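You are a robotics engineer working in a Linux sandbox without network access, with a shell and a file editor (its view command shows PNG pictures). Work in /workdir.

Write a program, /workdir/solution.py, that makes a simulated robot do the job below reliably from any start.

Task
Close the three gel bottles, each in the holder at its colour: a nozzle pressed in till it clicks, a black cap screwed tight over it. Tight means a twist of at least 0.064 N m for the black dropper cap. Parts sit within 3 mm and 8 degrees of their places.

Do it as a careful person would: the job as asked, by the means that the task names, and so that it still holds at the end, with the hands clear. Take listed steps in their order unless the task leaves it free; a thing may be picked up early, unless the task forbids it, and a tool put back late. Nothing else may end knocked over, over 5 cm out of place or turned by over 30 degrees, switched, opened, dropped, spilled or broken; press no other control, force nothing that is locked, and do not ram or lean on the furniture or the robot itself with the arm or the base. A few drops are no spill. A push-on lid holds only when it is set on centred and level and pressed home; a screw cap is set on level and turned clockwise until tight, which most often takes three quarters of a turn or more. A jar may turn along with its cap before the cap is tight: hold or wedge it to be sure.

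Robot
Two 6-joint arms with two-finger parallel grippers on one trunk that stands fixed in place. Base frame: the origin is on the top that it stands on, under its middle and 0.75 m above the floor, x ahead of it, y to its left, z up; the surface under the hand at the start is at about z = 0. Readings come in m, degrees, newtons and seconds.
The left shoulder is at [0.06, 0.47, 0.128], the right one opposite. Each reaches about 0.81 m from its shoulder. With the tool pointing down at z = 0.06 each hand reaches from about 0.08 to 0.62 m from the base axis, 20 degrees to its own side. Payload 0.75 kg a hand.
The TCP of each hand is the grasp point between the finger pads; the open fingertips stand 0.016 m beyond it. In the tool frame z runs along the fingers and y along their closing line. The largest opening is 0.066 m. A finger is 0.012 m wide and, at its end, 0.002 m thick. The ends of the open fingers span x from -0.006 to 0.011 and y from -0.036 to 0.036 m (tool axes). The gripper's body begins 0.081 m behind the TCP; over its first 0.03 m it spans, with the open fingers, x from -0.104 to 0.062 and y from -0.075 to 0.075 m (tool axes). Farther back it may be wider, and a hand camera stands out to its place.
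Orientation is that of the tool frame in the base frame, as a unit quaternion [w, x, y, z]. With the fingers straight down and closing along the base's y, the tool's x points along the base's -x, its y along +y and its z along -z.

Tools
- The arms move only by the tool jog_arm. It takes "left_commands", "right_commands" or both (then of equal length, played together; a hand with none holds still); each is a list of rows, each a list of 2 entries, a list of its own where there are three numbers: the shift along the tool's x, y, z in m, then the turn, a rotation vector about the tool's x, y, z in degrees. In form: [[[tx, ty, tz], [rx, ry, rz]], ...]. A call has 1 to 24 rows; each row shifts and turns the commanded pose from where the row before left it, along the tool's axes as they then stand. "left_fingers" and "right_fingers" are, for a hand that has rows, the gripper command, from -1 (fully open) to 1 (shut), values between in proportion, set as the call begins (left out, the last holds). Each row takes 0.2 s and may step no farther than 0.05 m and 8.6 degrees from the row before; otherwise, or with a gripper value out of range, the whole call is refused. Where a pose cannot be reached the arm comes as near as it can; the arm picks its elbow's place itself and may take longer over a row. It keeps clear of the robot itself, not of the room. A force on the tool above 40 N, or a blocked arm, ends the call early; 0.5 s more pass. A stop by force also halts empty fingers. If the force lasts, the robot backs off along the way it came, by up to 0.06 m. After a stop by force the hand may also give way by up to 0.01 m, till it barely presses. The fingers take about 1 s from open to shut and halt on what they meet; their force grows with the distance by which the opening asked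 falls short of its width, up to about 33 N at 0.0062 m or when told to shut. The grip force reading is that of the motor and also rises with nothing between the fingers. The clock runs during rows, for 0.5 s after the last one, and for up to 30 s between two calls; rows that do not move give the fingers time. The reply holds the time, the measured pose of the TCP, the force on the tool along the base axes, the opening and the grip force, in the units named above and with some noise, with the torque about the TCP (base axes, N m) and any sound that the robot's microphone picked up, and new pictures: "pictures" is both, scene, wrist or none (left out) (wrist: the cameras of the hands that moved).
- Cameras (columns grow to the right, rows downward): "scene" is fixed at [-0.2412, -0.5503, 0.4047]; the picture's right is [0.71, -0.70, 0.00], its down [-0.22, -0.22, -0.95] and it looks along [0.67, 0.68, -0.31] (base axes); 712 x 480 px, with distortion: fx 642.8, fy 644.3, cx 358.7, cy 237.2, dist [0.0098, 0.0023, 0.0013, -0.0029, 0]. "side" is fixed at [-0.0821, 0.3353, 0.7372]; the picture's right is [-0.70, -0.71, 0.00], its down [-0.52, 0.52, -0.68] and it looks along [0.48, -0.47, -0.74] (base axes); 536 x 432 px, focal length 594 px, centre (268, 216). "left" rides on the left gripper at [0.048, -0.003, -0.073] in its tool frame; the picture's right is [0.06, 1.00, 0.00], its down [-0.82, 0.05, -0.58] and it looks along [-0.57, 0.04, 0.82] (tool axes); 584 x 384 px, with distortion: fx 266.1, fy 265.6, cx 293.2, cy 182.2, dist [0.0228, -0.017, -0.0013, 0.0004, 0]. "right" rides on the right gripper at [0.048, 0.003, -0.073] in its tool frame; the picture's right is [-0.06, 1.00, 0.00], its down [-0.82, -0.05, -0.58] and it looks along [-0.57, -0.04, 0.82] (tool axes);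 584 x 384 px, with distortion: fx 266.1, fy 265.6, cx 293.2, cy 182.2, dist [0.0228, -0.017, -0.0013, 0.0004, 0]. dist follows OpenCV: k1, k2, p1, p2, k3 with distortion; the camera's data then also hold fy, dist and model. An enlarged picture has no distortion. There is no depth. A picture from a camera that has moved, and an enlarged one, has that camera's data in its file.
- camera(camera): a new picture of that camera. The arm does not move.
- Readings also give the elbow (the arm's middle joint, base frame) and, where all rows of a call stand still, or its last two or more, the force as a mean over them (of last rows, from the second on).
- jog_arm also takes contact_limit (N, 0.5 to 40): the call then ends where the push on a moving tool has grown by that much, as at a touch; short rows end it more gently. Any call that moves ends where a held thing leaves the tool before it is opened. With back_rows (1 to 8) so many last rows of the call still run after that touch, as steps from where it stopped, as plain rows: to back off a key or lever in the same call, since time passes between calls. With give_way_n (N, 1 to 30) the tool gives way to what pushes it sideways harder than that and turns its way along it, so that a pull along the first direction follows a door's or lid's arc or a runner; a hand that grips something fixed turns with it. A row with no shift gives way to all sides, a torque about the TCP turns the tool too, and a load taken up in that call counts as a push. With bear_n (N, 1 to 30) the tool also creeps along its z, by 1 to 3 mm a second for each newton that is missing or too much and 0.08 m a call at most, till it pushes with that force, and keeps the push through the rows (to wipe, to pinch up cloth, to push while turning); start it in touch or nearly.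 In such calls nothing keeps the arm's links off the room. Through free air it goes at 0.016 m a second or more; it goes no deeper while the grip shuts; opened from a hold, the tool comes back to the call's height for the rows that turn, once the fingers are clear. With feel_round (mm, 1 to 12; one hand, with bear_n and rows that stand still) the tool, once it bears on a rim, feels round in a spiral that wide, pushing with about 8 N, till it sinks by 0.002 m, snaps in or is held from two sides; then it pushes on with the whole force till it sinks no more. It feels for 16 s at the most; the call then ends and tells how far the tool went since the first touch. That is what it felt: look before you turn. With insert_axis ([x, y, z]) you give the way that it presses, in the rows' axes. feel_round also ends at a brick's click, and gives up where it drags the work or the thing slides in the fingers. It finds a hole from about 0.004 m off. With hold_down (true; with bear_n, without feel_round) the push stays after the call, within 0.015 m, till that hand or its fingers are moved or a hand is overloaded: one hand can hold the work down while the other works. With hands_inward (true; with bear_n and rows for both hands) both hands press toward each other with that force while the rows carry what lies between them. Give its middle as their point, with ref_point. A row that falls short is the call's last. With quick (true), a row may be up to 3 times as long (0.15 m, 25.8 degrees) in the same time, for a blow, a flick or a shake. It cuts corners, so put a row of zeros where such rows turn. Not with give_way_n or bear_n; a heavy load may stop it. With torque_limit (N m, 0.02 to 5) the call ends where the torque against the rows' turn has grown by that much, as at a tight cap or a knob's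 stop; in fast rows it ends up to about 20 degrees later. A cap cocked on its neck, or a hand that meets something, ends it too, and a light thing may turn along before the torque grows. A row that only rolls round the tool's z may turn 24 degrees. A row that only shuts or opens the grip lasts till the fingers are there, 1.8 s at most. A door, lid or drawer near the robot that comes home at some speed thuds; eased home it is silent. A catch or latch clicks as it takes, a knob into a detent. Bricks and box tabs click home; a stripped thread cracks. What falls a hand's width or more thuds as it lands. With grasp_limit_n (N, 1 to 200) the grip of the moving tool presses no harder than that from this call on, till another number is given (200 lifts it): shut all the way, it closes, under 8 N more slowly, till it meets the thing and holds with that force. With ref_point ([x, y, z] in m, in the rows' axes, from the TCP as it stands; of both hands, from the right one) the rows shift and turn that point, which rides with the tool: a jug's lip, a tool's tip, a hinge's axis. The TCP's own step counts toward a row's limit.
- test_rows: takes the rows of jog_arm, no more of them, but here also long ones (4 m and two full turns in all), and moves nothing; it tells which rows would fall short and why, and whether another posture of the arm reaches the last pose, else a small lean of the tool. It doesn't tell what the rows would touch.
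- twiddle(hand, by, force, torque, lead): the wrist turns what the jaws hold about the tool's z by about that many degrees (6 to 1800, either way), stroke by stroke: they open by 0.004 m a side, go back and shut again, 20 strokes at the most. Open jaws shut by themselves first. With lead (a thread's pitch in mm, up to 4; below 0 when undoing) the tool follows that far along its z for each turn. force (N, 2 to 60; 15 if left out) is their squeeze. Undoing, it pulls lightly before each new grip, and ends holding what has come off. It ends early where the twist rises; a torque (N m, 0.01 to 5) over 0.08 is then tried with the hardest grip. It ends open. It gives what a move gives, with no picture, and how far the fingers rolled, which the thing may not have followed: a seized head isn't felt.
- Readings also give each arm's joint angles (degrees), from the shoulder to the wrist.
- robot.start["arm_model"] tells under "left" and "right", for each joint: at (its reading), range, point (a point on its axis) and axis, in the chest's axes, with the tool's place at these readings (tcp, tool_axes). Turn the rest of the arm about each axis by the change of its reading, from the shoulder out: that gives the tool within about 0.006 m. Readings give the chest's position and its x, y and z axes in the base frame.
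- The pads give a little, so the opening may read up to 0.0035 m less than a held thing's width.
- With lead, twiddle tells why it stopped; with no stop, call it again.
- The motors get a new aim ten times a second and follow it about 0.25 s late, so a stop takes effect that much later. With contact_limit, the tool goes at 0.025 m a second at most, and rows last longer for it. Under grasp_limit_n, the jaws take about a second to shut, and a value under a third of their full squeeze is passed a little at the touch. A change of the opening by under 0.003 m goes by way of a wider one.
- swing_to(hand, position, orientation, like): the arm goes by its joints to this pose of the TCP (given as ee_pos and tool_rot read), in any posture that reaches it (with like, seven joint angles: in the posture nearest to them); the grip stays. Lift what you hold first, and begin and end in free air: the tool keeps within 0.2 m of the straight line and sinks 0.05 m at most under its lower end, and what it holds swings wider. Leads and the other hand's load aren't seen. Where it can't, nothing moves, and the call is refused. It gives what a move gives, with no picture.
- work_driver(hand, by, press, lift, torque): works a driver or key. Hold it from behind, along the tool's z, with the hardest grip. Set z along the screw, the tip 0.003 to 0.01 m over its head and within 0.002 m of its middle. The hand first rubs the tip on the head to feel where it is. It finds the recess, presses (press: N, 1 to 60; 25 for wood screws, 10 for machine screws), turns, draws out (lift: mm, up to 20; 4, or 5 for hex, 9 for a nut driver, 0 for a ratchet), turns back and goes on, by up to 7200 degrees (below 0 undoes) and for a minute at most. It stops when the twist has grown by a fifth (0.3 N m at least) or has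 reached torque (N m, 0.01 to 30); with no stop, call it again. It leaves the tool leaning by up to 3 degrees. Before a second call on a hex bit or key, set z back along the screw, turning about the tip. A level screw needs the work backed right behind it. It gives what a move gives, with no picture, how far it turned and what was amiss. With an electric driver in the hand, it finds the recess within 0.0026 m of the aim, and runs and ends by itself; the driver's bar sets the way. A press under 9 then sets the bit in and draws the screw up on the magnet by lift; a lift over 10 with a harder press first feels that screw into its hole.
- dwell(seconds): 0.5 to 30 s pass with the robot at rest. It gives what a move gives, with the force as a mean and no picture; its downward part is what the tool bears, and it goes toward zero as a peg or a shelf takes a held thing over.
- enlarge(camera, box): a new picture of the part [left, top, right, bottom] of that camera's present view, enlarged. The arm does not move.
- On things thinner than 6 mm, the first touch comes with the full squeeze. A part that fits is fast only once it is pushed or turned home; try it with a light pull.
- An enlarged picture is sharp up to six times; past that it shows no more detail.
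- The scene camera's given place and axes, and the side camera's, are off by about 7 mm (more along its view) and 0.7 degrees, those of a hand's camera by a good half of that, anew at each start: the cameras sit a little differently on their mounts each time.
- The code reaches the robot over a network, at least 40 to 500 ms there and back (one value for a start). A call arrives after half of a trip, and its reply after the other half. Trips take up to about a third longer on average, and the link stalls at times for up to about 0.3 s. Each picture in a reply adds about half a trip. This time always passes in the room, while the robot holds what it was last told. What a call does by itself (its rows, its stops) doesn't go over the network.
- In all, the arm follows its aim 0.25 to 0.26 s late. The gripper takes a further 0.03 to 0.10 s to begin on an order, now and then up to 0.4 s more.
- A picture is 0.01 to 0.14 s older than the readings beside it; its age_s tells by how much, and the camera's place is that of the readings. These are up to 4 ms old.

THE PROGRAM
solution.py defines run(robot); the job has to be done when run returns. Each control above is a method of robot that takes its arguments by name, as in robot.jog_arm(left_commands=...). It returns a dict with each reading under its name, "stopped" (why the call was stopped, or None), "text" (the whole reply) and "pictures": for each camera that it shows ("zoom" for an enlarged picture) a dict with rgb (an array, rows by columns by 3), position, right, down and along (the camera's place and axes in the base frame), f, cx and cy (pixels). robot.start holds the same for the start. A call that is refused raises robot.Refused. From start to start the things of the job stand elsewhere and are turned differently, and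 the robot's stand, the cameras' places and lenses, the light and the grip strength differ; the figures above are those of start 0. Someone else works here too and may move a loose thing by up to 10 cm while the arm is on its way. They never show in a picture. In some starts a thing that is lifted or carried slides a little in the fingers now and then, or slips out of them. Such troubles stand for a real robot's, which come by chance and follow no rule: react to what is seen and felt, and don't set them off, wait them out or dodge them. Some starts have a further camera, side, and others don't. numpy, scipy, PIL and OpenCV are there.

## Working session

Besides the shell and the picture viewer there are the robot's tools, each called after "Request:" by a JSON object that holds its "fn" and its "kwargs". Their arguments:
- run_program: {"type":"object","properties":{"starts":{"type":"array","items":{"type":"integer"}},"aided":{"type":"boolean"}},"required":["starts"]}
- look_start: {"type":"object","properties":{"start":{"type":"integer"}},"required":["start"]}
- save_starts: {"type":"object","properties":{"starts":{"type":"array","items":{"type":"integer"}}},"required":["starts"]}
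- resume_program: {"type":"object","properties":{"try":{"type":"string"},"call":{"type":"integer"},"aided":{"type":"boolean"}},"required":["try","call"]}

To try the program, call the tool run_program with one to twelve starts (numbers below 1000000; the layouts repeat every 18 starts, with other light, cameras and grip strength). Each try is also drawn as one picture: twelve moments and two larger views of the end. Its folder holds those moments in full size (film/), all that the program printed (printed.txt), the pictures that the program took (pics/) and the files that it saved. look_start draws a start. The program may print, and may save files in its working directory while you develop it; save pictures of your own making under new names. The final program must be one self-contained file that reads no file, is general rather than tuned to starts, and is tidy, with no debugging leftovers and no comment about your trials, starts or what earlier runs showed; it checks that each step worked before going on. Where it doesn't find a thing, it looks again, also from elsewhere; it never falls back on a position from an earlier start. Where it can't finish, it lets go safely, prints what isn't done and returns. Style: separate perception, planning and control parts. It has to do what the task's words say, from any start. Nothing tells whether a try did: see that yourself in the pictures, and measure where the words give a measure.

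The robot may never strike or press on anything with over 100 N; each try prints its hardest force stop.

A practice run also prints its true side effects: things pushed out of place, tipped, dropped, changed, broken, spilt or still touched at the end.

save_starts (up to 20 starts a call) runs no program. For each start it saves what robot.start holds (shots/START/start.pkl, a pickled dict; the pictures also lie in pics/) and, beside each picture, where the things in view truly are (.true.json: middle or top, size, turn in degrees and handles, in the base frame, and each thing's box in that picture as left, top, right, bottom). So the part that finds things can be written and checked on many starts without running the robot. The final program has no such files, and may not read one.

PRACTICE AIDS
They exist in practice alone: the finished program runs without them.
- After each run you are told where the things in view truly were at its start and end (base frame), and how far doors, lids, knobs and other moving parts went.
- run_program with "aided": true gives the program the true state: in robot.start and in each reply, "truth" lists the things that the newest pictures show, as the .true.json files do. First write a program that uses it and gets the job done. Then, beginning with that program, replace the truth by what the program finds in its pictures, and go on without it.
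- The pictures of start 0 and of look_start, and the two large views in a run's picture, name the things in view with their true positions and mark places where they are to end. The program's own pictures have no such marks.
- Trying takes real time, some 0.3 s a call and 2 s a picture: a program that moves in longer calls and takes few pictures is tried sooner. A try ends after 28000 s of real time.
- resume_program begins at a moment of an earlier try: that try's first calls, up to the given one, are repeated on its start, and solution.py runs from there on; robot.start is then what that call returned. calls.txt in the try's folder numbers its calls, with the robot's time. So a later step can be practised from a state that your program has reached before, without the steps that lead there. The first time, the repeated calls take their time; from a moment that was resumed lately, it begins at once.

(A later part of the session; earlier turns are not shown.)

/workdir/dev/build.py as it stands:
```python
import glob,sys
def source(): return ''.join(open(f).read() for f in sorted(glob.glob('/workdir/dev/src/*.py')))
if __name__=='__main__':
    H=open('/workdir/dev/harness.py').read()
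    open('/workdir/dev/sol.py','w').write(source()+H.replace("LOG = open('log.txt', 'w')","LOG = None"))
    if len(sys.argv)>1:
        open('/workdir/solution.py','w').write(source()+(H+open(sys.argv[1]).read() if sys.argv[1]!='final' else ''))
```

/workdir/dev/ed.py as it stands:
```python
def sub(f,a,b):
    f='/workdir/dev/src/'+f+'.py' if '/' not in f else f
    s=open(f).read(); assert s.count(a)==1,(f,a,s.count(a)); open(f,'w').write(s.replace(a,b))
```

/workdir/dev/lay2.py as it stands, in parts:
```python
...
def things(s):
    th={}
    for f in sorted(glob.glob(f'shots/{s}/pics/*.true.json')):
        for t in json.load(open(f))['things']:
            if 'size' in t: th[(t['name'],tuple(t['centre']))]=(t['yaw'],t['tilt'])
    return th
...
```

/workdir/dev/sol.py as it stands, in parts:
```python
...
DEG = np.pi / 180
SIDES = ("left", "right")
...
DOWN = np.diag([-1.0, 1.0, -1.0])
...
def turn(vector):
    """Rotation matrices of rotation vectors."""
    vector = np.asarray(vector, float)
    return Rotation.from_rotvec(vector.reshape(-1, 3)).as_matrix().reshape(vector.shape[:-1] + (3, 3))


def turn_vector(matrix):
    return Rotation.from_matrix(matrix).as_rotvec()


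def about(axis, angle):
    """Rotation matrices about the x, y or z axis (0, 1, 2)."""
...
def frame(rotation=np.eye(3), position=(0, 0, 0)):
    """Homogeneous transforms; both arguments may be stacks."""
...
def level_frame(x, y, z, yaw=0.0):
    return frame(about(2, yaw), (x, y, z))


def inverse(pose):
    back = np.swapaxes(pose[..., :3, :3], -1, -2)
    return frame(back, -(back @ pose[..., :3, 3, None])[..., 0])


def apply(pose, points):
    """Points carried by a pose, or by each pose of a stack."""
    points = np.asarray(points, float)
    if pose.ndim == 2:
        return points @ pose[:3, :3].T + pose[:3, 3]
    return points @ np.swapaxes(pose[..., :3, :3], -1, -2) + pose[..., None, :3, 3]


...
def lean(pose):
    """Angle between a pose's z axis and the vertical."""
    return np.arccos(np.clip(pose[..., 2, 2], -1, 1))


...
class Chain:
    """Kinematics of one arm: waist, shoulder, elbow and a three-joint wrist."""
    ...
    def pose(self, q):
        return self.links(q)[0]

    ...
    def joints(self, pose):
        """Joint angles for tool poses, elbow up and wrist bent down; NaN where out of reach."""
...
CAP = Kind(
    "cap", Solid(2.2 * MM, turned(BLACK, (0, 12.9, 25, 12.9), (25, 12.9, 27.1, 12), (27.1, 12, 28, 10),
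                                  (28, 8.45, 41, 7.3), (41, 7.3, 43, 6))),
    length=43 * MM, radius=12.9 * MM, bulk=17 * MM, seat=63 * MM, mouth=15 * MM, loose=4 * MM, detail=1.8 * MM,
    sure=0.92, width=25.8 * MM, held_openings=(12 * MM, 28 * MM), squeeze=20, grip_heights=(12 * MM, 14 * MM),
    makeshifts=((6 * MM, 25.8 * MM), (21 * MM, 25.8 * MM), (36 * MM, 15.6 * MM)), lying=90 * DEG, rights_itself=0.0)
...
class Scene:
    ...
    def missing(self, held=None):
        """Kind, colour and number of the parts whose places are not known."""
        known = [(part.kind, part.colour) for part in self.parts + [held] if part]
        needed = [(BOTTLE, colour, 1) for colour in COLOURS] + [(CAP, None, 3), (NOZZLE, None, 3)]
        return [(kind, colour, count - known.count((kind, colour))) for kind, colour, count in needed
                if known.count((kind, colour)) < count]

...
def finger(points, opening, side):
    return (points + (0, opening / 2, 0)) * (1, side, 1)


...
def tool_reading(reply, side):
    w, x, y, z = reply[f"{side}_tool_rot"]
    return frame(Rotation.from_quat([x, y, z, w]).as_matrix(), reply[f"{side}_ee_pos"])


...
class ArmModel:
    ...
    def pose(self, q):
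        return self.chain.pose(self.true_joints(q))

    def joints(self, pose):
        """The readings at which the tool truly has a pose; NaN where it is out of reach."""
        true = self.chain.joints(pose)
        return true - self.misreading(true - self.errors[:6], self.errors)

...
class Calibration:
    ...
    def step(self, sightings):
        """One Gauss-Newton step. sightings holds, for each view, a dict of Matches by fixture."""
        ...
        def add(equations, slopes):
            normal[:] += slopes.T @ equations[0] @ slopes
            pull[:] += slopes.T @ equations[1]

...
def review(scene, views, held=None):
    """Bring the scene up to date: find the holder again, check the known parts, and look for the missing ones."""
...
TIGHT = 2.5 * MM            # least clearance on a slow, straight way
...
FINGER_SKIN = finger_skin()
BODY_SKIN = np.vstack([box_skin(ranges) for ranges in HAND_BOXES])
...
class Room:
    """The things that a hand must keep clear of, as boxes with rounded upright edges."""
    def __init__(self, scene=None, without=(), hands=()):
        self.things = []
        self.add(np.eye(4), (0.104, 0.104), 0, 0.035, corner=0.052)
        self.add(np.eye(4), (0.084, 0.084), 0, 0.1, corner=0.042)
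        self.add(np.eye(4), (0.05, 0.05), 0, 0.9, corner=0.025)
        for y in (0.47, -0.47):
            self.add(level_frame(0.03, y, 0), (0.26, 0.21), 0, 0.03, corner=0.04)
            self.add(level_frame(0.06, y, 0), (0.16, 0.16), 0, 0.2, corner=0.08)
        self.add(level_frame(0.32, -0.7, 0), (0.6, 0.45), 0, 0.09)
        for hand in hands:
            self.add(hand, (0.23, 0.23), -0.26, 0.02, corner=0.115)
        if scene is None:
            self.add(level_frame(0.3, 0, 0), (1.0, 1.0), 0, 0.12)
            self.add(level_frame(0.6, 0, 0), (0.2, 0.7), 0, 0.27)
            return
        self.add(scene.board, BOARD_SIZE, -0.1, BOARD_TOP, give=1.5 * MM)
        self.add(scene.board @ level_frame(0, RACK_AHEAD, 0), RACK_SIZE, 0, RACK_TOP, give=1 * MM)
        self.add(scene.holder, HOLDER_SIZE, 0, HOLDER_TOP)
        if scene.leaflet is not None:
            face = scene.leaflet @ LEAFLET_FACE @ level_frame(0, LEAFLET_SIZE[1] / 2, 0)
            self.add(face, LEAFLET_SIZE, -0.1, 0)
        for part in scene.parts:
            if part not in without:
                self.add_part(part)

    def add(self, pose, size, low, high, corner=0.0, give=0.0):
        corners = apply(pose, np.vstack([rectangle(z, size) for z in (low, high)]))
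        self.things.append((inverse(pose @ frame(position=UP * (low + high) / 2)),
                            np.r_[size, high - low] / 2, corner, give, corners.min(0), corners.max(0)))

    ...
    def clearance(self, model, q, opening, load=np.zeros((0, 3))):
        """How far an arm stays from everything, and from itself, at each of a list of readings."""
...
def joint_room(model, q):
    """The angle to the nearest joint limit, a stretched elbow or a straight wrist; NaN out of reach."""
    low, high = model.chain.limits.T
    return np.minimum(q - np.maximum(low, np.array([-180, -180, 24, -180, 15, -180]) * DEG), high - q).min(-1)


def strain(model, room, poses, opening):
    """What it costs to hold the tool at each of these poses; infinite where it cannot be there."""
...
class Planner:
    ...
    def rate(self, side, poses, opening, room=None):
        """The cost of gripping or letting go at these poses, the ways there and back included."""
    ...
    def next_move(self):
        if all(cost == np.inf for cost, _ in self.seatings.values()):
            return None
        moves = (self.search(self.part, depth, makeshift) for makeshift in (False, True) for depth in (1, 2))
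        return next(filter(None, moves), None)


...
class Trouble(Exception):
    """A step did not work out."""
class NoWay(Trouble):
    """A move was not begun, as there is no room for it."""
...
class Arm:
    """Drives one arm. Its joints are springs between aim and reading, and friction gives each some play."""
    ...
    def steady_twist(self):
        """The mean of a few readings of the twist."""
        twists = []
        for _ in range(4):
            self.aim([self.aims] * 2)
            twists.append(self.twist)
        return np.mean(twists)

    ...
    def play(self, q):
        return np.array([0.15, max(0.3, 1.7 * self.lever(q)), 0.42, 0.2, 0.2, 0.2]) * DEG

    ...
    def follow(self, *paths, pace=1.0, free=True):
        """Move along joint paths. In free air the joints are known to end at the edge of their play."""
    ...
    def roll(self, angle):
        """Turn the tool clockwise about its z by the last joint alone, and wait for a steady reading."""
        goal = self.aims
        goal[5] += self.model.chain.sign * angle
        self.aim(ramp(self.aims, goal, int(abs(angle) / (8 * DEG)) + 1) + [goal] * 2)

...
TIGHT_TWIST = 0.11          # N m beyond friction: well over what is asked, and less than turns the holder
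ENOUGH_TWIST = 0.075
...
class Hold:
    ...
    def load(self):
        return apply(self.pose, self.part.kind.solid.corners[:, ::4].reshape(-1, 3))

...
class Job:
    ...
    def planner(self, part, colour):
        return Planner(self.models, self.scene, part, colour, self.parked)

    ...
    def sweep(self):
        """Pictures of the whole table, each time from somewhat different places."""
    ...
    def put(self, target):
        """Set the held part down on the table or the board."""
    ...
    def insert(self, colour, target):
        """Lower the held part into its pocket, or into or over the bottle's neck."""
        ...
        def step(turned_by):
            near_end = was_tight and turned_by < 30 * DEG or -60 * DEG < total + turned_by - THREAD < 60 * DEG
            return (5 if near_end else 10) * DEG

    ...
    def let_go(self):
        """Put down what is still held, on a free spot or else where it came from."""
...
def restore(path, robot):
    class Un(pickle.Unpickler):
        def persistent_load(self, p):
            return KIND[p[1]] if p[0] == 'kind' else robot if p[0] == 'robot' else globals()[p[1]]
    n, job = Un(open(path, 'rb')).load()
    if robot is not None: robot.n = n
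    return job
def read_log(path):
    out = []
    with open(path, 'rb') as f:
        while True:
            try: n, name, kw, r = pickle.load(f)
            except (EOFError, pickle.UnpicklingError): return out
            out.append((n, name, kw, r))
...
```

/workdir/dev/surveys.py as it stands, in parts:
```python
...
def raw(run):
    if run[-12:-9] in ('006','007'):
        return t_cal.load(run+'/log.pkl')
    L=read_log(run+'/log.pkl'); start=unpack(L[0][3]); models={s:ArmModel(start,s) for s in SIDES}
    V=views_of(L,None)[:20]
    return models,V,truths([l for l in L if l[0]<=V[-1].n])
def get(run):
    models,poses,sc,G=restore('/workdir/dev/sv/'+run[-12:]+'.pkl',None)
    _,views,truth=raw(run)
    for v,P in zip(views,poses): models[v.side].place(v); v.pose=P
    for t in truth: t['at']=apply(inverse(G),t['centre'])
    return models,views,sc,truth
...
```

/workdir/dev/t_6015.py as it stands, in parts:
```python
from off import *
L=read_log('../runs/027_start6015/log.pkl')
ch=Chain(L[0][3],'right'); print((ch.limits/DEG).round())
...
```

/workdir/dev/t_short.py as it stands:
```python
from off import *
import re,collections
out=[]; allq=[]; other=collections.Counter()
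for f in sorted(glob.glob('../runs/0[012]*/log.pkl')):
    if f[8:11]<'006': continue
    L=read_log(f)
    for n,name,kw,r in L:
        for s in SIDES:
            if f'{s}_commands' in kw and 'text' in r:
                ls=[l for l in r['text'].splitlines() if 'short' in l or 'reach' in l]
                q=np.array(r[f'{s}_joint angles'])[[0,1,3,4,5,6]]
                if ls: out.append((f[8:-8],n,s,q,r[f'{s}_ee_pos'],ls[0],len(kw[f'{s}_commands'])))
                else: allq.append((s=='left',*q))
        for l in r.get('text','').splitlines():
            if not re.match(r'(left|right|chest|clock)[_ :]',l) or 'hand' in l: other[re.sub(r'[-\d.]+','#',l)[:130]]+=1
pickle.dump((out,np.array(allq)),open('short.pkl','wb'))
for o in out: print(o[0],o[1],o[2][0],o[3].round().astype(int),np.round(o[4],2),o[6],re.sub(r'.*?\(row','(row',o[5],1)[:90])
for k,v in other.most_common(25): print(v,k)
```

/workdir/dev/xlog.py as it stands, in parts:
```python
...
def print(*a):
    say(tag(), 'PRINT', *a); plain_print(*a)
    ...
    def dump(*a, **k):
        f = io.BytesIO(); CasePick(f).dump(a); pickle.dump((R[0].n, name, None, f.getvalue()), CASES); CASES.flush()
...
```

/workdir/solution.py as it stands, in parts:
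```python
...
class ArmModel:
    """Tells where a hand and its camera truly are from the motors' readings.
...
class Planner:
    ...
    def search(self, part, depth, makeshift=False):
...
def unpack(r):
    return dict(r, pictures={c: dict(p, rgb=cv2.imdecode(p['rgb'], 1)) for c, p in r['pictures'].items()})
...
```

```bash
cd /workdir/dev && sed -i 's/    L=read_log(f)/    try: L=read_log(f)\n    except ValueError: continue/' t_short.py && OMP_NUM_THREADS=1 python3 t_short.py | tail -70
```

```text
027_start6015 603 r [  -2  -10  157   58   57 -137] [ 0.22 -0.33  0.04] 10 (row 3: the arm would meet the robot's body; short by 0.006 m and 1.0 degrees)
027_start6015 628 r [   2   -5  157   64   53 -142] [ 0.22 -0.32  0.03] 10 (row 6: the arm would meet the robot's body; short by 0.003 m and 0.0 degrees)
027_start6015 683 r [   1   -5  157   65   53 -142] [ 0.23 -0.32  0.03] 10 (row 6: the arm would meet the robot's body; short by 0.005 m and 1.0 degrees)
027_start6015 738 r [ -10   -4  153   55   66 -145] [ 0.23 -0.35  0.05] 10 (row 1: the arm would meet the robot's body; short by 0.008 m and 0.0 degrees)
027_start6015 797 r [  -5   -7  154   56   60 -140] [ 0.23 -0.34  0.04] 10 (row 3: the arm would meet the robot's body; short by 0.007 m and 1.0 degrees)
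027_start6015 852 r [  -4   -8  156   58   59 -140] [ 0.23 -0.34  0.04] 9 (row 3: the arm would meet the robot's body; short by 0.007 m and 0.0 degrees)
027_start6015 907 r [  -6   -9  156   57   60 -140] [ 0.22 -0.34  0.05] 10 (row 2: the arm would meet the robot's body; short by 0.007 m and 0.0 degrees)
350 stops so far: #, the hardest at # N
128 heard: snap
11 stopped in row # (left hand): the held thing left the tool; the commanded pose is now the measured one
8 stopped in row # (left hand): the force on the tool passed its limit at # N (the readings are from after the stop); the commanded 
7 right hand out of reach, approached as far as the arm can: row # (row #: the arm would meet the robot's body; short by # m and # d
3 stopped in row # (right hand): the held thing left the tool; the commanded pose is now the measured one
2 stopped in row # (left hand): the force on the tool changed by as much as was asked; the commanded pose now lies on the row's line
1 fingers rolled: #
1 strokes: #
1 stopped: the arm has no room for the strokes
1 stopped in row # (right hand): the force on the tool passed its limit at # N (the readings are from after the stop); the commanded/workdir/dev/t_short.py:18: DeprecationWarning: 'count' is passed as positional argument
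  for o in out: print(o[0],o[1],o[2][0],o[3].round().astype(int),np.round(o[4],2),o[6],re.sub(r'.*?\(row','(row',o[5],1)[:90])
```

```bash
cd /workdir/dev && cat > t_trim.py <<'E'
from off import *
D=[]
for f in sorted(glob.glob('../runs/02[147]*/log.pkl')):
    L=read_log(f); ch={s:Chain(L[0][3],s) for s in SIDES}
    for (n0,_,kw0,r0),(n,name,kw,r) in zip(L,L[1:]):
        for s in SIDES:
            rows=kw.get(f'{s}_commands')
            if rows and len(rows)==6 and not np.any(rows[3]) and not np.any(rows[4]) and np.any(rows[2]):
                P=tool_reading(r0,s); q0=ch[s].joints(P); Q=[]
                for t,w in rows: P=P@frame(turn(np.array(w)*DEG),t); Q.append(ch[s].joints(P)-q0)
                D.append((f[8:-8],s,n,Q[2]/DEG,Q[5]/DEG,(ch[s].joints(tool_reading(r,s))-q0)/DEG,q0/DEG))
pickle.dump(D,open('trim.pkl','wb'))
E
OMP_NUM_THREADS=1 python3 t_trim.py; cat > t_trim2.py <<'E'
import pickle,numpy as np,collections
np.set_printoptions(precision=2,suppress=True,linewidth=170)
D=pickle.load(open('trim.pkl','rb')); print(len(D))
G=collections.defaultdict(list)
for d in D: G[d[0],d[1]].append(d)
for j in (1,3,4):
    A=[(np.sign(d[3][j]),abs(d[4][j]),(d[5][j]-d[4][j])*np.sign(d[3][j])) for d in D if abs(d[3][j])>.15]
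    A=np.array(A); S=np.array([d[5][j] for d in D if abs(d[3][j])<.1])
    print('joint',j,len(A),'over+',A[A[:,0]>0,2].mean().round(2),A[A[:,0]>0,2].std().round(2),'over-',A[A[:,0]<0,2].mean().round(2),A[A[:,0]<0,2].std().round(2),'step',np.median(A[:,1]).round(2),'idle',S.std().round(3))
for j in (0,2,5): print('idle',j,np.std([d[5][j] for d in D]).round(3))
for k,v in list(G.items())[::3]:
    print(k[0][4:],k[1][0],len(v),*[' | '+' '.join(f"{np.mean(x):+.2f}±{np.std(x):.2f}" if len(x:=[(d[5][j]-d[4][j])*g for d in v if d[3][j]*g>.15])>2 else '     -    ' for g in (1,-1)) for j in (1,3,4)])
for d in D:
    if d[0].endswith('6013') and 229<=d[2]<=238 or d[0].endswith('6018') and 288<=d[2]<=296: print(d[2],d[3][[1,3,4]],d[4][[1,3,4]],d[5])
E
python3 t_trim2.py
```

```text
2079
joint 1 543 over+ 0.06 0.2 over- 0.06 0.21 step 0.21 idle 0.058
joint 3 1657 over+ 0.08 0.18 over- 0.08 0.17 step 0.2 idle 0.109
joint 4 1770 over+ 0.07 0.24 over- 0.07 0.24 step 0.22 idle 0.205
idle 0 0.046
idle 2 0.17
idle 5 0.167
start1081 l 36  | +0.07±0.19 +0.09±0.19  | +0.07±0.16 +0.05±0.13  | -0.01±0.33 +0.10±0.39
start1082 r 55  |      -          -      | +0.14±0.17 +0.07±0.18  | +0.13±0.19 +0.18±0.24
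start1087 l 52  | +0.13±0.15 +0.21±0.26  | +0.06±0.19 +0.07±0.17  | +0.05±0.26 +0.07±0.18
start1090 r 62  | +0.01±0.13 -0.04±0.22  | +0.11±0.16 +0.13±0.19  | +0.06±0.23 +0.11±0.21
start906 l 42  | +0.08±0.23 -0.01±0.18  | +0.07±0.16 +0.02±0.12  | +0.09±0.25 +0.15±0.26
start908 r 5  |      -          -      |      -          -      |      -     +0.11±0.14
start912 l 52  | +0.13±0.20 -0.08±0.14  | +0.02±0.17 +0.04±0.17  | +0.10±0.21 +0.06±0.22
start913 r 29  | -0.01±0.24 +0.01±0.15  | +0.02±0.17 +0.04±0.10  | +0.04±0.21 +0.03±0.26
start5007 l 25  | +0.11±0.21 +0.01±0.19  | +0.05±0.14 +0.01±0.17  | -0.04±0.21 +0.07±0.30
start6013 r 39  | +0.16±0.18 +0.22±0.21  | -0.04±0.34 +0.13±0.12  | +0.07±0.29 +0.04±0.27
start6015 l 28  | -0.01±0.12      -      | +0.03±0.24 +0.06±0.15  | +0.08±0.22 +0.05±0.24
start6016 r 34  | +0.06±0.10 +0.18±0.10  | +0.15±0.16 +0.18±0.25  | +0.02±0.25 -0.02±0.20
start6019 l 64  | +0.08±0.20 +0.02±0.09  | +0.07±0.20 +0.05±0.15  | +0.02±0.23 -0.02±0.19
start6020 r 10  |      -          -      |      -     -0.02±0.22  | +0.02±0.27 -0.02±0.10
start6022 l 25  | +0.04±0.23      -      | +0.07±0.12 +0.07±0.15  | +0.08±0.18 +0.04±0.21
start6024 r 23  | +0.08±0.24      -      | +0.12±0.12 +0.10±0.13  | +0.06±0.26 +0.16±0.23
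start6026 l 2  |      -          -      |      -          -      |      -          -    
232 [-1.35  0.81  0.02] [-0.38  0.61  0.  ] [ 0.06 -1.12  0.54  0.77 -0.12  0.02]
233 [ 1.41 -0.53 -0.59] [ 0.44 -0.33 -0.38] [-0.02  0.82 -0.27 -0.55 -0.28  0.  ]
234 [-1.2   0.48  0.35] [-0.23  0.28  0.13] [-0.02 -0.33 -0.41  0.46  0.22 -0.03]
235 [ 1.26 -0.33  0.44] [ 0.3  -0.13  0.26] [ 0.02  0.4   0.22 -0.51  0.31  0.05]
236 [-1.18  0.53 -0.42] [-0.21  0.33 -0.23] [ 0.02 -0.53  0.84  0.7  -0.92  0.18]
237 [-1.08 -0.63  0.01] [-0.11 -0.43  0.  ] [-0.03 -0.08 -0.71 -0.5   0.66 -0.19]
238 [ 1.29  0.34 -0.3 ] [ 0.33  0.14 -0.08] [ 0.01  0.56  0.11  0.36 -0.21  0.19]
290 [ 1.2   0.42 -0.48] [ 0.26  0.22 -0.27] [ 0.01 -0.04  0.05  0.13 -0.35 -0.23]
291 [ 1.22  0.   -0.01] [ 0.27 -0.   -0.  ] [ 0.    0.78  0.27 -0.   -0.32  0.  ]
292 [-1.59 -0.    0.32] [-0.65 -0.    0.11] [-0.03 -0.86 -0.05  0.15 -0.   -0.05]
293 [1.17 0.   0.33] [0.23 0.   0.14] [ 0.03  0.19 -0.09 -0.09  0.56  0.04]
294 [ 0.    0.   -0.49] [ 0.    0.   -0.29] [-0.    0.01  0.5   0.13 -0.84 -0.03]
295 [-1.13 -0.32  0.01] [-0.18 -0.12  0.  ] [ 0.01 -0.23 -0.13 -0.29 -0.01  0.06]
296 [1.06 0.34 0.37] [0.12 0.14 0.18] [ 0.    0.26 -0.01  0.22  0.22 -0.03]
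```

```bash
cd /workdir && for f in runs/027_*/log.txt; do awk -v s=${f:14:4} '/PICK/{t=0} /stroke/{t+=$5} /stroke/ && $4>0 {printf "%s tw %.2f total %d this %d: ", s,$4,t,$5; for(i=NF-8;i<NF-1;i++) printf "%s ",$i; print ""}' $f; done | sort -k3 -n -r | head -40
```

```text
6020 tw 0.34 total 720 this 240: 8 10 11 14 10 15 39 
6025 tw 0.30 total 725 this 245: 5 4 6 8 9 10 36 
6022 tw 0.29 total 723 this 123: 13 8 11 13 16 18 33 
6022 tw 0.29 total 716 this 226: 8 6 10 12 10 15 37 
6021 tw 0.25 total 732 this 262: 9 10 14 15 15 14 29 
6019 tw 0.23 total 727 this 234: 2 8 8 11 17 12 29 
6018 tw 0.21 total 722 this 252: 10 10 16 13 11 13 26 
6016 tw 0.19 total 720 this 247: 9 12 12 11 15 16 25 
6016 tw 0.19 total 714 this 234: 7 11 12 11 12 16 21 
6014 tw 0.18 total 729 this 39: 6 9 10 13 12 15 21 
6024 tw 0.16 total 732 this 252: 7 6 13 17 12 16 26 
6024 tw 0.15 total 726 this 256: 4 7 8 4 14 10 18 
6015 tw 0.14 total 738 this 248: 5 9 8 6 4 15 20 
6015 tw 0.14 total 737 this 137: 9 10 11 12 9 19 20 
6013 tw 0.14 total 723 this 243: 4 1 9 7 13 9 14 
6025 tw 0.13 total 715 this 235: 4 13 8 11 12 13 17 
6024 tw 0.13 total 730 this 247: 8 8 14 11 14 12 15 
6021 tw 0.13 total 717 this 237: 10 4 8 12 12 17 17 
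6026 tw 0.12 total 722 this 242: 6 13 8 15 13 18 13 
6026 tw 0.12 total 710 this 230: 1 5 7 2 9 7 12 
6025 tw 0.12 total 719 this 236: 0 9 9 12 14 7 13 
6020 tw 0.12 total 727 this 237: 6 10 10 9 14 11 14 
6020 tw 0.12 total 718 this 248: 3 6 7 9 11 10 16 
6018 tw 0.12 total 726 this 246: 3 2 11 10 18 13 13 
6014 tw 0.12 total 728 this 258: 5 10 10 8 16 9 13 
6014 tw 0.12 total 721 this 241: 3 -0 5 9 12 13 16 
6026 tw 0.11 total 721 this 231: 2 4 7 6 11 14 14 
6022 tw 0.11 total 715 this 235: 3 6 5 9 7 9 14 
6021 tw 0.11 total 722 this 242: 4 11 10 14 18 17 17 
6019 tw 0.11 total 728 this 248: 6 7 12 7 11 11 18 
6019 tw 0.11 total 709 this 226: -3 5 6 -0 7 12 17 
6018 tw 0.11 total 718 this 238: 4 4 4 8 8 11 15 
6016 tw 0.11 total 715 this 235: 3 10 11 13 11 16 19 
6015 tw 0.11 total 731 this 251: -0 3 6 9 11 11 14 
6013 tw 0.11 total 724 this 234: 4 3 6 10 11 15 15 
6013 tw 0.11 total 706 this 216: 3 10 10 9 17 16 15 
```

```bash
cd /workdir/dev && cp -r src src_v6 && python3 - <<'E'
from ed import sub
sub('10_things','''    blocked: list = field(default_factory=list)     # places where a part could not be put down
''','''    blocked: list = field(default_factory=list)     # places where a part could not be put down
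    failed: list = field(default_factory=list)      # tool poses at which a step went wrong
''')
sub('30_planning','''            cost[able] += share * strain(model, room, way[able], width)
        return cost
''','''            cost[able] += share * strain(model, room, way[able], width)
        return cost + 3 * self.failures(poses)

    def failures(self, poses):
        """How often a step has gone wrong at each of these tool poses. Those nearby count in part."""
        steps = inverse(np.reshape(self.scene.failed, (-1, 1, 4, 4))) @ poses
        angles = np.arccos(np.clip(np.trace(steps, axis1=-2, axis2=-1) / 2 - 1, -1, 1))
        return np.maximum(1 - angles / (40 * DEG) - np.linalg.norm(steps[..., :3, 3], axis=-1) / 0.06, 0).sum(0)
''')
sub('30_planning','''            poses = part.pose @ frame(about(2, spins)) @ grips[:, None]
            for side in SIDES:
                costs = self.rate(side, poses.reshape(-1, 4, 4), opening).reshape(len(slants), -1)
''','''            poses = (part.pose @ frame(about(2, spins)) @ grips[:, None]).reshape(-1, 4, 4)
            hopeless = self.failures(poses) > 1.5
            for side in SIDES:
                costs = np.where(hopeless, np.inf, self.rate(side, poses, opening)).reshape(len(slants), -1)
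''')
sub('40_control','''    """A move was not begun, as there is no room for it."""''','''    """There is no room for a move."""''')
sub('40_control','''                raise Trouble(f"the {self.side} arm stopped: {self.reply['stopped']}")
''','''                raise Trouble(f"the {self.side} arm stopped: {self.reply['stopped']}")
            if "out of reach" in self.reply["text"]:
                self.slack = np.zeros(6)
                raise NoWay(f"the {self.side} arm is in its own way")
''')
sub('40_control','''            raise Trouble(f"the {self.side} arm cannot reach")''','''            raise NoWay(f"the {self.side} arm cannot reach")''')
sub('40_control','''        if len(path):
            self.follow(path, pace=0.3)
''','''        if len(path):
            with contextlib.suppress(NoWay):
                self.follow(path, pace=0.3)
''')
sub('40_control','''        for _ in range(7):
            self.slack = np.zeros(6)
            here = apply(self.pose, point)
            miss = (target - here) / allowed
            if np.hypot(*miss[:2]) < 1 and abs(miss[2]) < 1:
''','''        for leniency in np.r_[1, 1, 1, np.linspace(1, 2, 9)]:
            self.slack = np.zeros(6)
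            here = apply(self.pose, point)
            miss = (target - here) / allowed
            if max(np.hypot(*miss[:2]), abs(miss[2])) < leniency:
''')
sub('40_control','''np.sign(step) * self.play(self.q)''','''np.sign(step) * (self.play(self.q) - 0.06 * DEG)''')
sub('50_job','''ENOUGH_TWIST = 0.075
''','''ENOUGH_TWIST = 0.075        # does as well if the twist will not grow any further
RISING_TWIST = 0.04
''')
sub('50_job','''            angle = 3 * DEG if loaded else step(turned_by)
''','''            friction = np.median(twists)
            angle = 1.5 * DEG if np.mean(twists[-3:]) - friction > RISING_TWIST else step(turned_by)
''')
sub('50_job','''            friction = np.median(twists)
            arm.roll(angle)
''','''            arm.roll(angle)
''')
sub('50_job','''            loaded = loaded + 1 if arm.twist - friction > ENOUGH_TWIST else 0
            if loaded and (twist := arm.steady_twist() - friction) > (TIGHT_TWIST if loaded < 6 else ENOUGH_TWIST):
                return twist, turned_by
''','''            if arm.twist - friction > ENOUGH_TWIST:
                twist, loaded = arm.steady_twist() - friction, loaded + 1
                if twist > (TIGHT_TWIST if loaded < 12 else ENOUGH_TWIST):
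                    return twist, turned_by
''')
sub('50_job','''        if not self.hold and (thorough or not views):
            views += self.sweep()
        if views:
            review(self.scene, views, self.hold and self.hold.part)
        if self.hold:
            self.let_go()
''','''        if views:
            review(self.scene, views, self.hold and self.hold.part)
        if self.hold:
            self.let_go()
        elif thorough or not views or self.scene.missing():
            review(self.scene, views + self.sweep())
''')
sub('50_job','''        self.grasp(part, move)
        if seated:''','''        with self.attempt(part.pose @ frame(about(2, move.spin)) @ move.grip):
            self.grasp(part, move)
        if seated:''')
sub('50_job','''            if not move.last:
                return self.put(target)
            self.insert(colour, target)
''','''            with self.attempt(move.target @ move.grip):
                if not move.last:
                    return self.put(target)
                self.insert(colour, target)
''')
sub('50_job','''    def grasp(self, part, move):''','''    @contextlib.contextmanager
    def attempt(self, tool):
        """Note a tool pose as one to avoid, should the steps that use it go wrong."""
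        try:
            yield
        except Trouble:
            self.scene.failed.append(tool)
            raise

    def grasp(self, part, move):''')
E
python3 build.py && cat > t_failmem.py <<'E'
from off import *
job=restore('../runs/027_start6015/ck_598.pkl',None); sc=job.scene; sc.failed=[]
p=[p for p in sc.loose if p.kind is CAP][0]
for i in range(8):
    t=time.time(); m=job.planner(p,'red').next_move()
    if not m: print(None); break
    tool=p.pose@frame(about(2,m.spin))@m.grip
    print(m.side,round(m.slant/DEG),round(m.cost,1),m.target[:3,3].round(2),round(lean(m.target)/DEG),(job.models[m.side].joints(tool)/DEG).round(),round(time.time()-t,1))
    sc.failed.append(tool)
E
OMP_NUM_THREADS=1 python3 t_failmem.py; grep -v checkpoint ../runs/027_start6024/log.txt | grep -B3 -A4 "not where" | cut -c1-170;  grep -v checkpoint ../runs/027_start6025/log.txt | grep -B3 -A4 "not where" | cut -c1-170; grep -v checkpoint ../runs/027_start6020/log.txt | grep -B3 -A4 "not where" | cut -c1-170
```

```text
right 44 5.4 [ 0.24 -0.08  0.01] 0 [   9.   -3.  158.   71.   48. -143.] 3.5
right -60 7.2 [ 0.18 -0.12  0.01] 0 [ 22. -11. 154.  50.  36.  70.] 3.6
right 40 8.2 [ 0.24 -0.08  0.01] 0 [   5.    0.  158.   74.   51. -150.] 3.7
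right -60 10.2 [ 0.18 -0.12  0.01] 0 [ 22. -11. 154.  50.  36.  70.] 3.6
right 44 11.1 [ 0.24 -0.08  0.01] 0 [   7.    4.  151.   60.   55. -126.] 3.3
right 92 2.9 [ 0.25 -0.07  0.02] 90 [ 48.  -5. 139.  -4.  46. -40.] 6.8
right -96 3.6 [ 0.23 -0.09  0.02] 90 [ 49.  -4. 138.  -7.  49. 144.] 6.8
right 116 5.4 [ 0.26 -0.08  0.02] 90 [ 59.   9. 126. -17.  66. -22.] 3.7
 413    826 DONE [2, 3, 2]
 413    826 PICK cap [ 367. -123.   26.] lean 0 sc 0.98 right slant 0 h 12 op 38 cost 1.3 to [120.  60.   0.] lean 0
 416    840   confirm cap 1 GONE
 416    840 PRINT Looking again: the cap is not where it was.
 416    840 RECOVER False [ 0.37 -0.12  0.03] None
 425    865   holder True [-1.6  0.8  0.   0.   0.  -0.4] 0.89
 425    865 review 4 cap [286. -96.  26.] lean 0 sc 0.97 missing [] cpu 126
 425    865 PICK cap [286. -96.  26.] lean 0 sc 0.97 right slant 0 h 12 op 38 cost 1.3 to [120.  60.   0.] lean 0
 624   1179 closer [ 3.2 -2.9  0.2 -0.9  0.9  0.2] cap [162. 158.  23.] lean 89 sc 0.97
 624   1179 PICK cap [162. 158.  23.] lean 89 sc 0.97 left slant -60 h 16 op 38 cost 8.4 to [160. 160.   9.] lean 0
 628   1196   confirm cap 1 GONE
 628   1196 PRINT Looking again: the cap is not where it was.
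 628   1196 RECOVER False [0.16 0.16 0.02] None
 638   1226   holder True [-0.4 -0.1  0.   0.   0.  -1. ] 0.79
 638   1226 review 4 cap [222. 164.  22.] lean 89 sc 0.97 missing [] cpu 168
 644   1247 closer [ 0.  -0.5  0.3  1.1 -1.4 -0.2] cap [222. 163.  22.] lean 91 sc 0.93
 159    361 DONE [1, 1, 1]
 159    361 PICK nozzle [341. -27.  22.] lean 0 sc 0.74 left slant 0 h 19 op 26 cost 2.5 last
 161    368   confirm nozzle 1 GONE
 161    368 PRINT Looking again: the nozzle is not where it was.
 161    368 RECOVER False [ 0.34 -0.03  0.02] None
 171    396   holder True [-0.3  0.5  0.   0.   0.   0.3] 0.87
 171    396 review 4  missing [('nozzle', None, 1)] cpu 79
 171    396 PICK nozzle [444. 107.  13.] lean 0 sc 0.73 left slant 0 h 19 op 26 cost 0.9 last
```

```bash
cd /workdir && cat > dev/x7.py <<'E'

def run(robot):
    rng=np.random.default_rng(1); out=[]
    room=Room(); room.things=room.things[:-2]
    for side in SIDES:
        arm=Arm(robot,side); m=arm.model; sh=m.chain.shoulder; n=0
        while n<350:
            if n<230:
                r=rng.uniform(.14,.3); az=rng.uniform(-30,100)*DEG*(1 if side=='right' else -1); p=[sh[0]+r*np.cos(az),sh[1]+r*np.sin(az),rng.uniform(.015,.08)]
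            else:
                r=rng.uniform(.08,.2); az=rng.uniform(-100,100)*DEG; p=[r*np.cos(az),r*np.sin(az),rng.uniform(.015,.14)]
            R=about(2,rng.uniform(0,360)*DEG)@DOWN@about(1,rng.uniform(-62,62)*DEG*(rng.random()<.8))
            q=m.chain.joints(frame(R,p))
            if not joint_room(m,q)>3*DEG: continue
            c=room.clearance(m,q[None],.04)[0]
            if c<TIGHT: continue
            up=m.chain.joints(frame(R,np.add(p,(0,0,.06))))
            if not joint_room(m,up)>0: continue
            Q=np.vstack([np.linspace(arm.q,up,20),np.linspace(up,q,5)[1:]])
            P=m.chain.pose(Q); S=inverse(P[:-1])@P[1:]
            try: t=robot.test_rows(**{side+'_commands':[[s[:3,3].tolist(),(turn_vector(s[:3,:3])/DEG).tolist()] for s in S]})['text']
            except robot.Refused as e: t='REFUSED '+str(e)
            out.append((side,Q,c,t)); n+=1
    pickle.dump(out,open('probe.pkl','wb'))
E
python3 dev/build.py dev/x7.py
```

```text
(no output)
```

Request:
{"fn": "run_program", "kwargs": {"starts": [6015], "aided": true}}

```text
start 6015: the program ran to its end; ended at 188 s after 700 calls; force stops 0; side effects: none; picture: runs/028_start6015/film.png
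truly, at the start (base frame, m): bottle holder middle [0.188, -0.002, 0.022], turned 35.0 degrees; green gel bottle middle [0.307, 0.141, 0.047], turned 86.0 degrees; red gel bottle middle [0.133, 0.152, 0.047], turned 91.0 degrees; blue gel bottle middle [0.236, 0.321, 0.038], turned 167.0 degrees; dropper nozzle middle [0.377, 0.043, 0.025], turned 81.0 degrees; dropper nozzle middle [0.377, -0.005, 0.016], turned -85.0 degrees; dropper nozzle middle [0.339, -0.07, 0.028], turned -86.0 degrees; black dropper cap middle [0.148, -0.172, 0.031], turned 145.0 degrees; black dropper cap middle [0.234, -0.303, 0.012], turned 179.0 degrees; black dropper cap middle [0.325, -0.142, 0.031], turned 44.0 degrees; leaflet middle [0.52, 0.019, 0.133], turned -89.0 degrees; grey project board middle [0.256, -0.028, 0.011], turned -86.0 degrees
truly, at the end (base frame, m): bottle holder middle [0.188, -0.002, 0.022], turned 35.0 degrees; green gel bottle middle [0.307, 0.141, 0.047], turned 86.0 degrees; red gel bottle middle [0.133, 0.152, 0.047], turned 91.0 degrees; blue gel bottle middle [0.236, 0.321, 0.038], turned 167.0 degrees; dropper nozzle middle [0.377, 0.043, 0.025], turned 81.0 degrees; dropper nozzle middle [0.377, -0.005, 0.016], turned -85.0 degrees; dropper nozzle middle [0.339, -0.07, 0.028], turned -86.0 degrees; black dropper cap middle [0.148, -0.172, 0.031], turned 145.0 degrees; black dropper cap middle [0.234, -0.303, 0.012], turned 179.0 degrees; black dropper cap middle [0.325, -0.142, 0.031], turned 44.0 degrees; leaflet middle [0.52, 0.019, 0.133], turned -89.0 degrees; grey project board middle [0.256, -0.028, 0.011], turned -86.0 degrees
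```

```bash
cd /workdir && cp dev/solution_022.py solution.py && cd dev && cat > t_probe.py <<'E'
from off import *
import re,collections
D=pickle.load(open('../runs/028_start6015/probe.pkl','rb'))
C=collections.Counter(re.sub(r'[-\d.]+','#',d[3])[:200] for d in D)
for k,v in C.most_common(6): print(v,repr(k))
L=read_log('../runs/027_start6015/log.pkl'); st=unpack(L[0][3]); M={s:ArmModel(st,s) for s in SIDES}
room=Room(); room.things=room.things[:-2]
bad=[]
for side,Q,c,t in D:
    m=re.search(r'row (\d+)',t)
    if m:
        k=int(m[1]); q=Q[k]; c=room.clearance(M[side],Q[k-1:k+1],.066)
        bad.append((side,k,q,c.min(),t))
print(len(bad),'with my gap >2.5mm:',sum(b[3]>TIGHT for b in bad))
for side,k,q,c,t in [b for b in bad if b[3]>TIGHT][:28]:
    P=M[side].chain.pose(q); print(side[0],k,(q/DEG).round().astype(int),P[:3,3].round(2),round(c*1000),re.search(r'row \d+: ([^;]*)',t)[1][:40] if re.search(r'row \d+: ([^;]*)',t) else t[:80])
E
OMP_NUM_THREADS=1 python3 t_probe.py
```

```text
681 'every row is in reach'
8 "left hand would fall short: row # (row #: the arm would meet the robot's body; short by # m and # degrees; no clear posture reaches the last pose from here; it does with the tool turned by [#, #, #] d"
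3 "right hand would fall short: row #, #, #, #, #, #, #, #, #, # (row #: the arm would meet the robot's body; short by # m and # degrees; another posture of the arm reaches the last pose)"
2 "left hand would fall short: row #, # (row #: the arm would meet the robot's body; short by # m and # degrees; no clear posture reaches the last pose from here; it does with the tool turned by [#, #, #"
1 "left hand would fall short: row #, #, #, #, #, #, #, #, #, #, # (row #: the arm would meet the robot's body; short by # m and # degrees; another posture of the arm reaches the last pose)"
1 "left hand would fall short: row #, #, #, #, #, #, #, #, # (row #: the arm would meet the robot's body; short by # m and # degrees; another posture of the arm reaches the last pose)"
19 with my gap >2.5mm: 12
l 23 [ 18 -13 149 -20  61 144] [0.22 0.48 0.03] 11 the arm would meet the robot's body
l 23 [ 14 -32 159   7  45 -36] [0.21 0.41 0.04] 7 the arm would meet the robot's body
l 23 [  33  -24  152    0   51 -103] [0.2  0.38 0.04] 7 the arm would meet the robot's body
l 23 [  12  -19  150   15   58 -129] [0.21 0.39 0.04] 10 the arm would meet the robot's body
l 23 [ 66 -14 154 -37  58 133] [0.21 0.38 0.04] 11 the arm would meet the robot's body
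l 23 [ 48 -22 153 -13  50 -79] [0.2  0.37 0.04] 8 the arm would meet the robot's body
l 22 [-24 -27 151   0  57  54] [0.21 0.54 0.06] 7 the arm would meet the robot's body
l 22 [ 25 -27 152   0  54 121] [0.21 0.4  0.05] 5 the arm would meet the robot's body
l 23 [ 76 -19 148 -15  68 -34] [0.14 0.35 0.06] 4 the arm would meet the robot's body
l 23 [-31 -26 150   7  57  77] [0.21 0.54 0.06] 11 the arm would meet the robot's body
r 23 [ 76 -24 152  18  58  63] [ 0.05 -0.31  0.05] 3 the arm would meet the robot's body
r 22 [ 52   7 133 -18  94 -14] [ 0.19 -0.4   0.08] 30 the arm would meet the robot's body
```

```bash
cd /workdir/dev && cat >> t_probe.py <<'E'
print('----')
def skin(side,q):
    tool=M[side].chain.pose(q); f=np.vstack([finger(FINGER_SKIN,.066,s) for s in(1,-1)])
    loc=np.vstack([f,BODY_SKIN]); return loc,apply(tool,loc)
def gap(side,q,plate=(.16,.105,.03),R=.08):
    loc,p=skin(side,q); y=abs(p[:,1])-.47
    d1=np.linalg.norm(np.maximum(np.c_[p[:,0]-plate[0],abs(y)-plate[1],p[:,2]-plate[2]],0),axis=1)
    d2=np.hypot(p[:,0]-.06,y)-R
    i,j=d1.argmin(),d2.argmin(); return d1[i],p[i],d2[j],p[j],loc[j]
for side,k,q,c,t in [b for b in bad if b[3]>TIGHT]:
    d1,p1,d2,p2,l=gap(side,q); print(side[0],round(d1*1000),(p1*1000).round(),round(d2*1000),(p2*1000).round(),(l*1000).round())
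for q in ([-2,-10,157,58,57,-137],[-10,-4,153,55,66,-145],[2,-5,157,64,53,-142],[3.7,2.7,155.4,68.8,53.8,-149.6]):
    d1,p1,d2,p2,l=gap('right',np.array(q)*DEG); print('6015',round(d1*1000),(p1*1000).round(),round(d2*1000),(p2*1000).round(),(l*1000).round())
ok=np.array([gap(s,Q[-1])[0:3:2] for s,Q,c,t in D if t.startswith('every')])*1000
print(np.sort(ok[:,0])[:20].round(),np.sort(ok[:,1])[:20].round())
E
OMP_NUM_THREADS=1 python3 t_probe.py | sed -n '/----/,$p'
```

```text
----
l 18 [178. 471.  32.] 14 [151. 444. 109.] [-24.  75. -72.]
l 14 [172. 392.  38.] 10 [150. 461. 115.] [ 62. -10. -90.]
l 10 [168. 403.  35.] 10 [131. 415. 112.] [-24. -75. -72.]
l 16 [175. 414.  35.] 13 [148. 440. 119.] [-24. -75. -72.]
l 12 [168. 402.  39.] 14 [122. 399.  89.] [ 16.  75. -72.]
l 8 [163. 392.  37.] 16 [128. 402. 129.] [-10. -75. -96.]
l 20 [176. 536.  42.] 10 [132. 523. 154.] [ 30.  75. -96.]
l 13 [173. 400.  33.] 8 [131. 417. 145.] [-24.  75. -96.]
l 13 [113. 367.  43.] 7 [ 75. 385. 136.] [ 30. -75. -72.]
l 24 [182. 525.  40.] 14 [147. 505. 153.] [ 16.  75. -96.]
r 21 [  51. -347.   39.] 6 [  55. -384.  124.] [ 16. -75. -72.]
r 38 [ 156. -404.   68.] 32 [ 154. -409.   76.] [ 8. 35. 16.]
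6015 20 [ 171. -361.   47.] 20 [ 150. -426.   91.] [ 30.  75. -96.]
6015 31 [ 185. -369.   48.] 28 [ 166. -450.   89.] [ 30.  75. -96.]
6015 14 [ 171. -361.   37.] 30 [ 154. -414.   75.] [ 30.  75. -96.]
6015 11 [ 171. -364.   29.] 39 [ 162. -408.   59.] [ 30.  75. -96.]
[ 0.  1.  4.  6.  8.  9. 10. 10. 12. 13. 14. 15. 16. 16. 17. 17. 17. 18. 18. 19.] [ 6.  7.  9.  9. 10. 11. 11. 12. 12. 12. 12. 13. 13. 14. 14. 14. 14. 15. 15. 16.]
```

```bash
cd /workdir/dev && python3 - <<'E'
from ed import sub
sub('30_planning','''            self.add(level_frame(0.06, y, 0), (0.16, 0.16), 0, 0.2, corner=0.08)
''','''            self.add(level_frame(0.06, y, 0), (0.216, 0.216), 0, 0.1, corner=0.108)
            self.add(level_frame(0.06, y, 0), (0.16, 0.16), 0, 0.2, corner=0.08)
''')
sub('surveys.py'.join(['/workdir/dev/','']),'''    _,views,truth=raw(run)
''','''    _,views,truth=raw(run); sc.failed=[]
''')
E
python3 build.py && OMP_NUM_THREADS=1 python3 t_failmem.py | head -3; (OMP_NUM_THREADS=1 python3 t_sur.py 0 > s0.txt 2>&1 & OMP_NUM_THREADS=1 python3 t_sur.py 1 > s1.txt 2>&1; wait); cat s0.txt s1.txt | sed 's/ [bnc]0\.[0-9]*\(\/[0-9:]*\)\?//g' | sort | cut -c1-190
```

```text
right 48 6.1 [ 0.18 -0.12  0.01] 0 [  12.   -6.  157.   67.   44. -135.] 3.8
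right -60 7.2 [ 0.18 -0.12  0.01] 0 [ 22. -11. 154.  50.  36.  70.] 3.8
right 40 9.3 [ 0.24 -0.08  0.01] 0 [   5.    6.  151.   63.   58. -132.] 3.8
Still running in the background as job /tmp/bash_jobs.1000/fedfbf25ae64 (pid 10801).
```

```bash
cd /workdir/dev; cat /tmp/bash_jobs.1000/fedfbf25ae64/rc 2>/dev/null; pgrep -af t_sur; cat s0.txt s1.txt | sed 's/ [bnc]0\.[0-9]*\(\/[0-9:]*\)\?//g' | sort | cut -c1-190; grep -n "0.216" src/30_planning.py; cmp ../solution.py solution_022.py && echo same_as_022
```

```text
108 t 25 || b:l0.3/0>0h44o46,r0.1, b:l0.2/0>0h44o46,r0.2, n:r8.6/-120>102h21o26,l8.1/-60>8h21o26,r0.2, n:r0.4/-15>0h19o26,l0.2, c:r4.8/48>0h12o38,r0.6,
109 t 51 || b:l3.5/48>0h32o46,l0.5, c:r1.6/0>0h12o38,l0.7, c:r6.0/-60>0h16o38,r0.7,
110 t 48 || b:l2.4/-88>90h36o46,l3.4/-60>0h36o46,l0.2, b:l3.3/-48>0h36o46,l0.3,
111 t 25 || n:r6.5/-108>102h21o26,r6.5/-60>0h21o26,r0.0, c:r7.8/44>0h12o38,r1.1,
112 t 23 || n:l6.8/-104>102h21o26,l7.3/-60>0h21o26,l0.0, c:r1.3/0>0h12o38,l0.7, c:r1.3/0>0h12o38,l0.7,
113 t 14 || c:l2.9/30>0h13o38,l0.7, c:r4.3/108>90h12o38,r5.0/40>0h12o38,r0.7,
114 t 53 || b:r2.4/88>90h32o46,r3.4/48>0h32o46,l0.2, b:l0.2/0>0h44o46,r0.1, n:l0.1/0>0h19o26,r0.0,
115 t 26 || b:l3.5/-48>0h36o46,l0.3, n:l6.2/108>102h16o26,l9.5/-60>8h21o26,l0.0, c:r2.0/-15>0h13o38,l0.7, c:r1.2/0>0h12o38,l1.0,
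116 t 74 || b:l4.9/56>0h32o46,l0.3, n:r8.0/120>102h16o26,r8.8/-56>8h20o26,l0.0, c:r1.3/0>0h12o38,l1.6, c:r1.4/0>0h12o38,l2.1,
117 t 39 || b:l3.2/-44>0h34o57,l0.1, c:l2.2/15>0h13o38,l0.7,
118 t 45 || c:r5.1/44>0h12o38,r0.6,
119 t 65 || 
120 t 48 || b:l3.2/-48>0h34o57,l0.2, c:r1.4/0>0h12o38,l0.7, c:r1.4/0>0h12o38,l0.7,
122 t 14 || b:l0.2/0>0h44o46,r0.5,
123 t 65 || c:r1.3/0>0h12o38,l0.8, c:r5.1/44>0h12o38,r0.7,
124 BAD[ 3. -3.  0.] t 53 || n:l2.3/-15>0h19o26,l0.0, c:r3.5/104>90h12o38,r6.5/36>0h12o38,r0.8,
125 t 16 || n:r0.5/-15>0h19o26,l0.0, n:l0.2/0>0h19o26,r0.0, c:r1.3/0>0h12o38,l0.6,
216 t 40 || b:l0.3/0>0h44o46,r0.1, b:l0.2/0>0h44o46,r0.2, n:NONE n:r0.2/0>0h19o26,l0.2, c:r1.4/0>0h12o38,l0.7, c:r4.7/48>0h12o38,r0.7,
361 t 97 || b:l3.5/48>0h32o46,l0.5, c:r7.9/-48>0h16o38,l1.0,
363 BAD[ 1. -0.  1.] t 28 || n:r6.6/-108>102h21o26,r6.5/-60>0h21o26,r0.0, c:r8.3/44>0h12o38,r1.1,
367 t 37 || b:l3.4/-48>0h36o46,l0.1, n:l6.3/108>102h16o26,l9.3/-60>0h21o26,l0.0, c:r1.3/0>0h12o38,l0.7, c:r2.1/-15>0h13o38,l0.7,
370 t 30 || c:r4.9/44>0h12o38,r0.7,
371 t 18 || 
374 t 57 || b:l0.2/0>0h44o46,r0.4,
720 t 43 || b:l0.3/0>0h44o46,r0.1, b:l0.2/0>0h44o46,r0.2, n:NONE n:r0.2/0>0h19o26,l0.2, c:r4.8/48>0h12o38,r0.7,
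723 t 31 || n:r6.5/-108>102h21o26,r6.4/-60>0h21o26,r0.0, c:r7.9/44>0h12o38,r1.1,
727 t 45 || b:l3.3/-48>0h36o46,l0.1, n:l6.2/108>102h16o26,l9.3/-60>0h21o26,l0.0, c:r1.3/0>0h12o38,l0.7, c:r2.1/-15>0h13o38,l0.7,
734 t 45 || b:l0.2/0>0h44o46,r0.4,
50:            self.add(level_frame(0.06, y, 0), (0.216, 0.216), 0, 0.1, corner=0.108)
same_as_022
```

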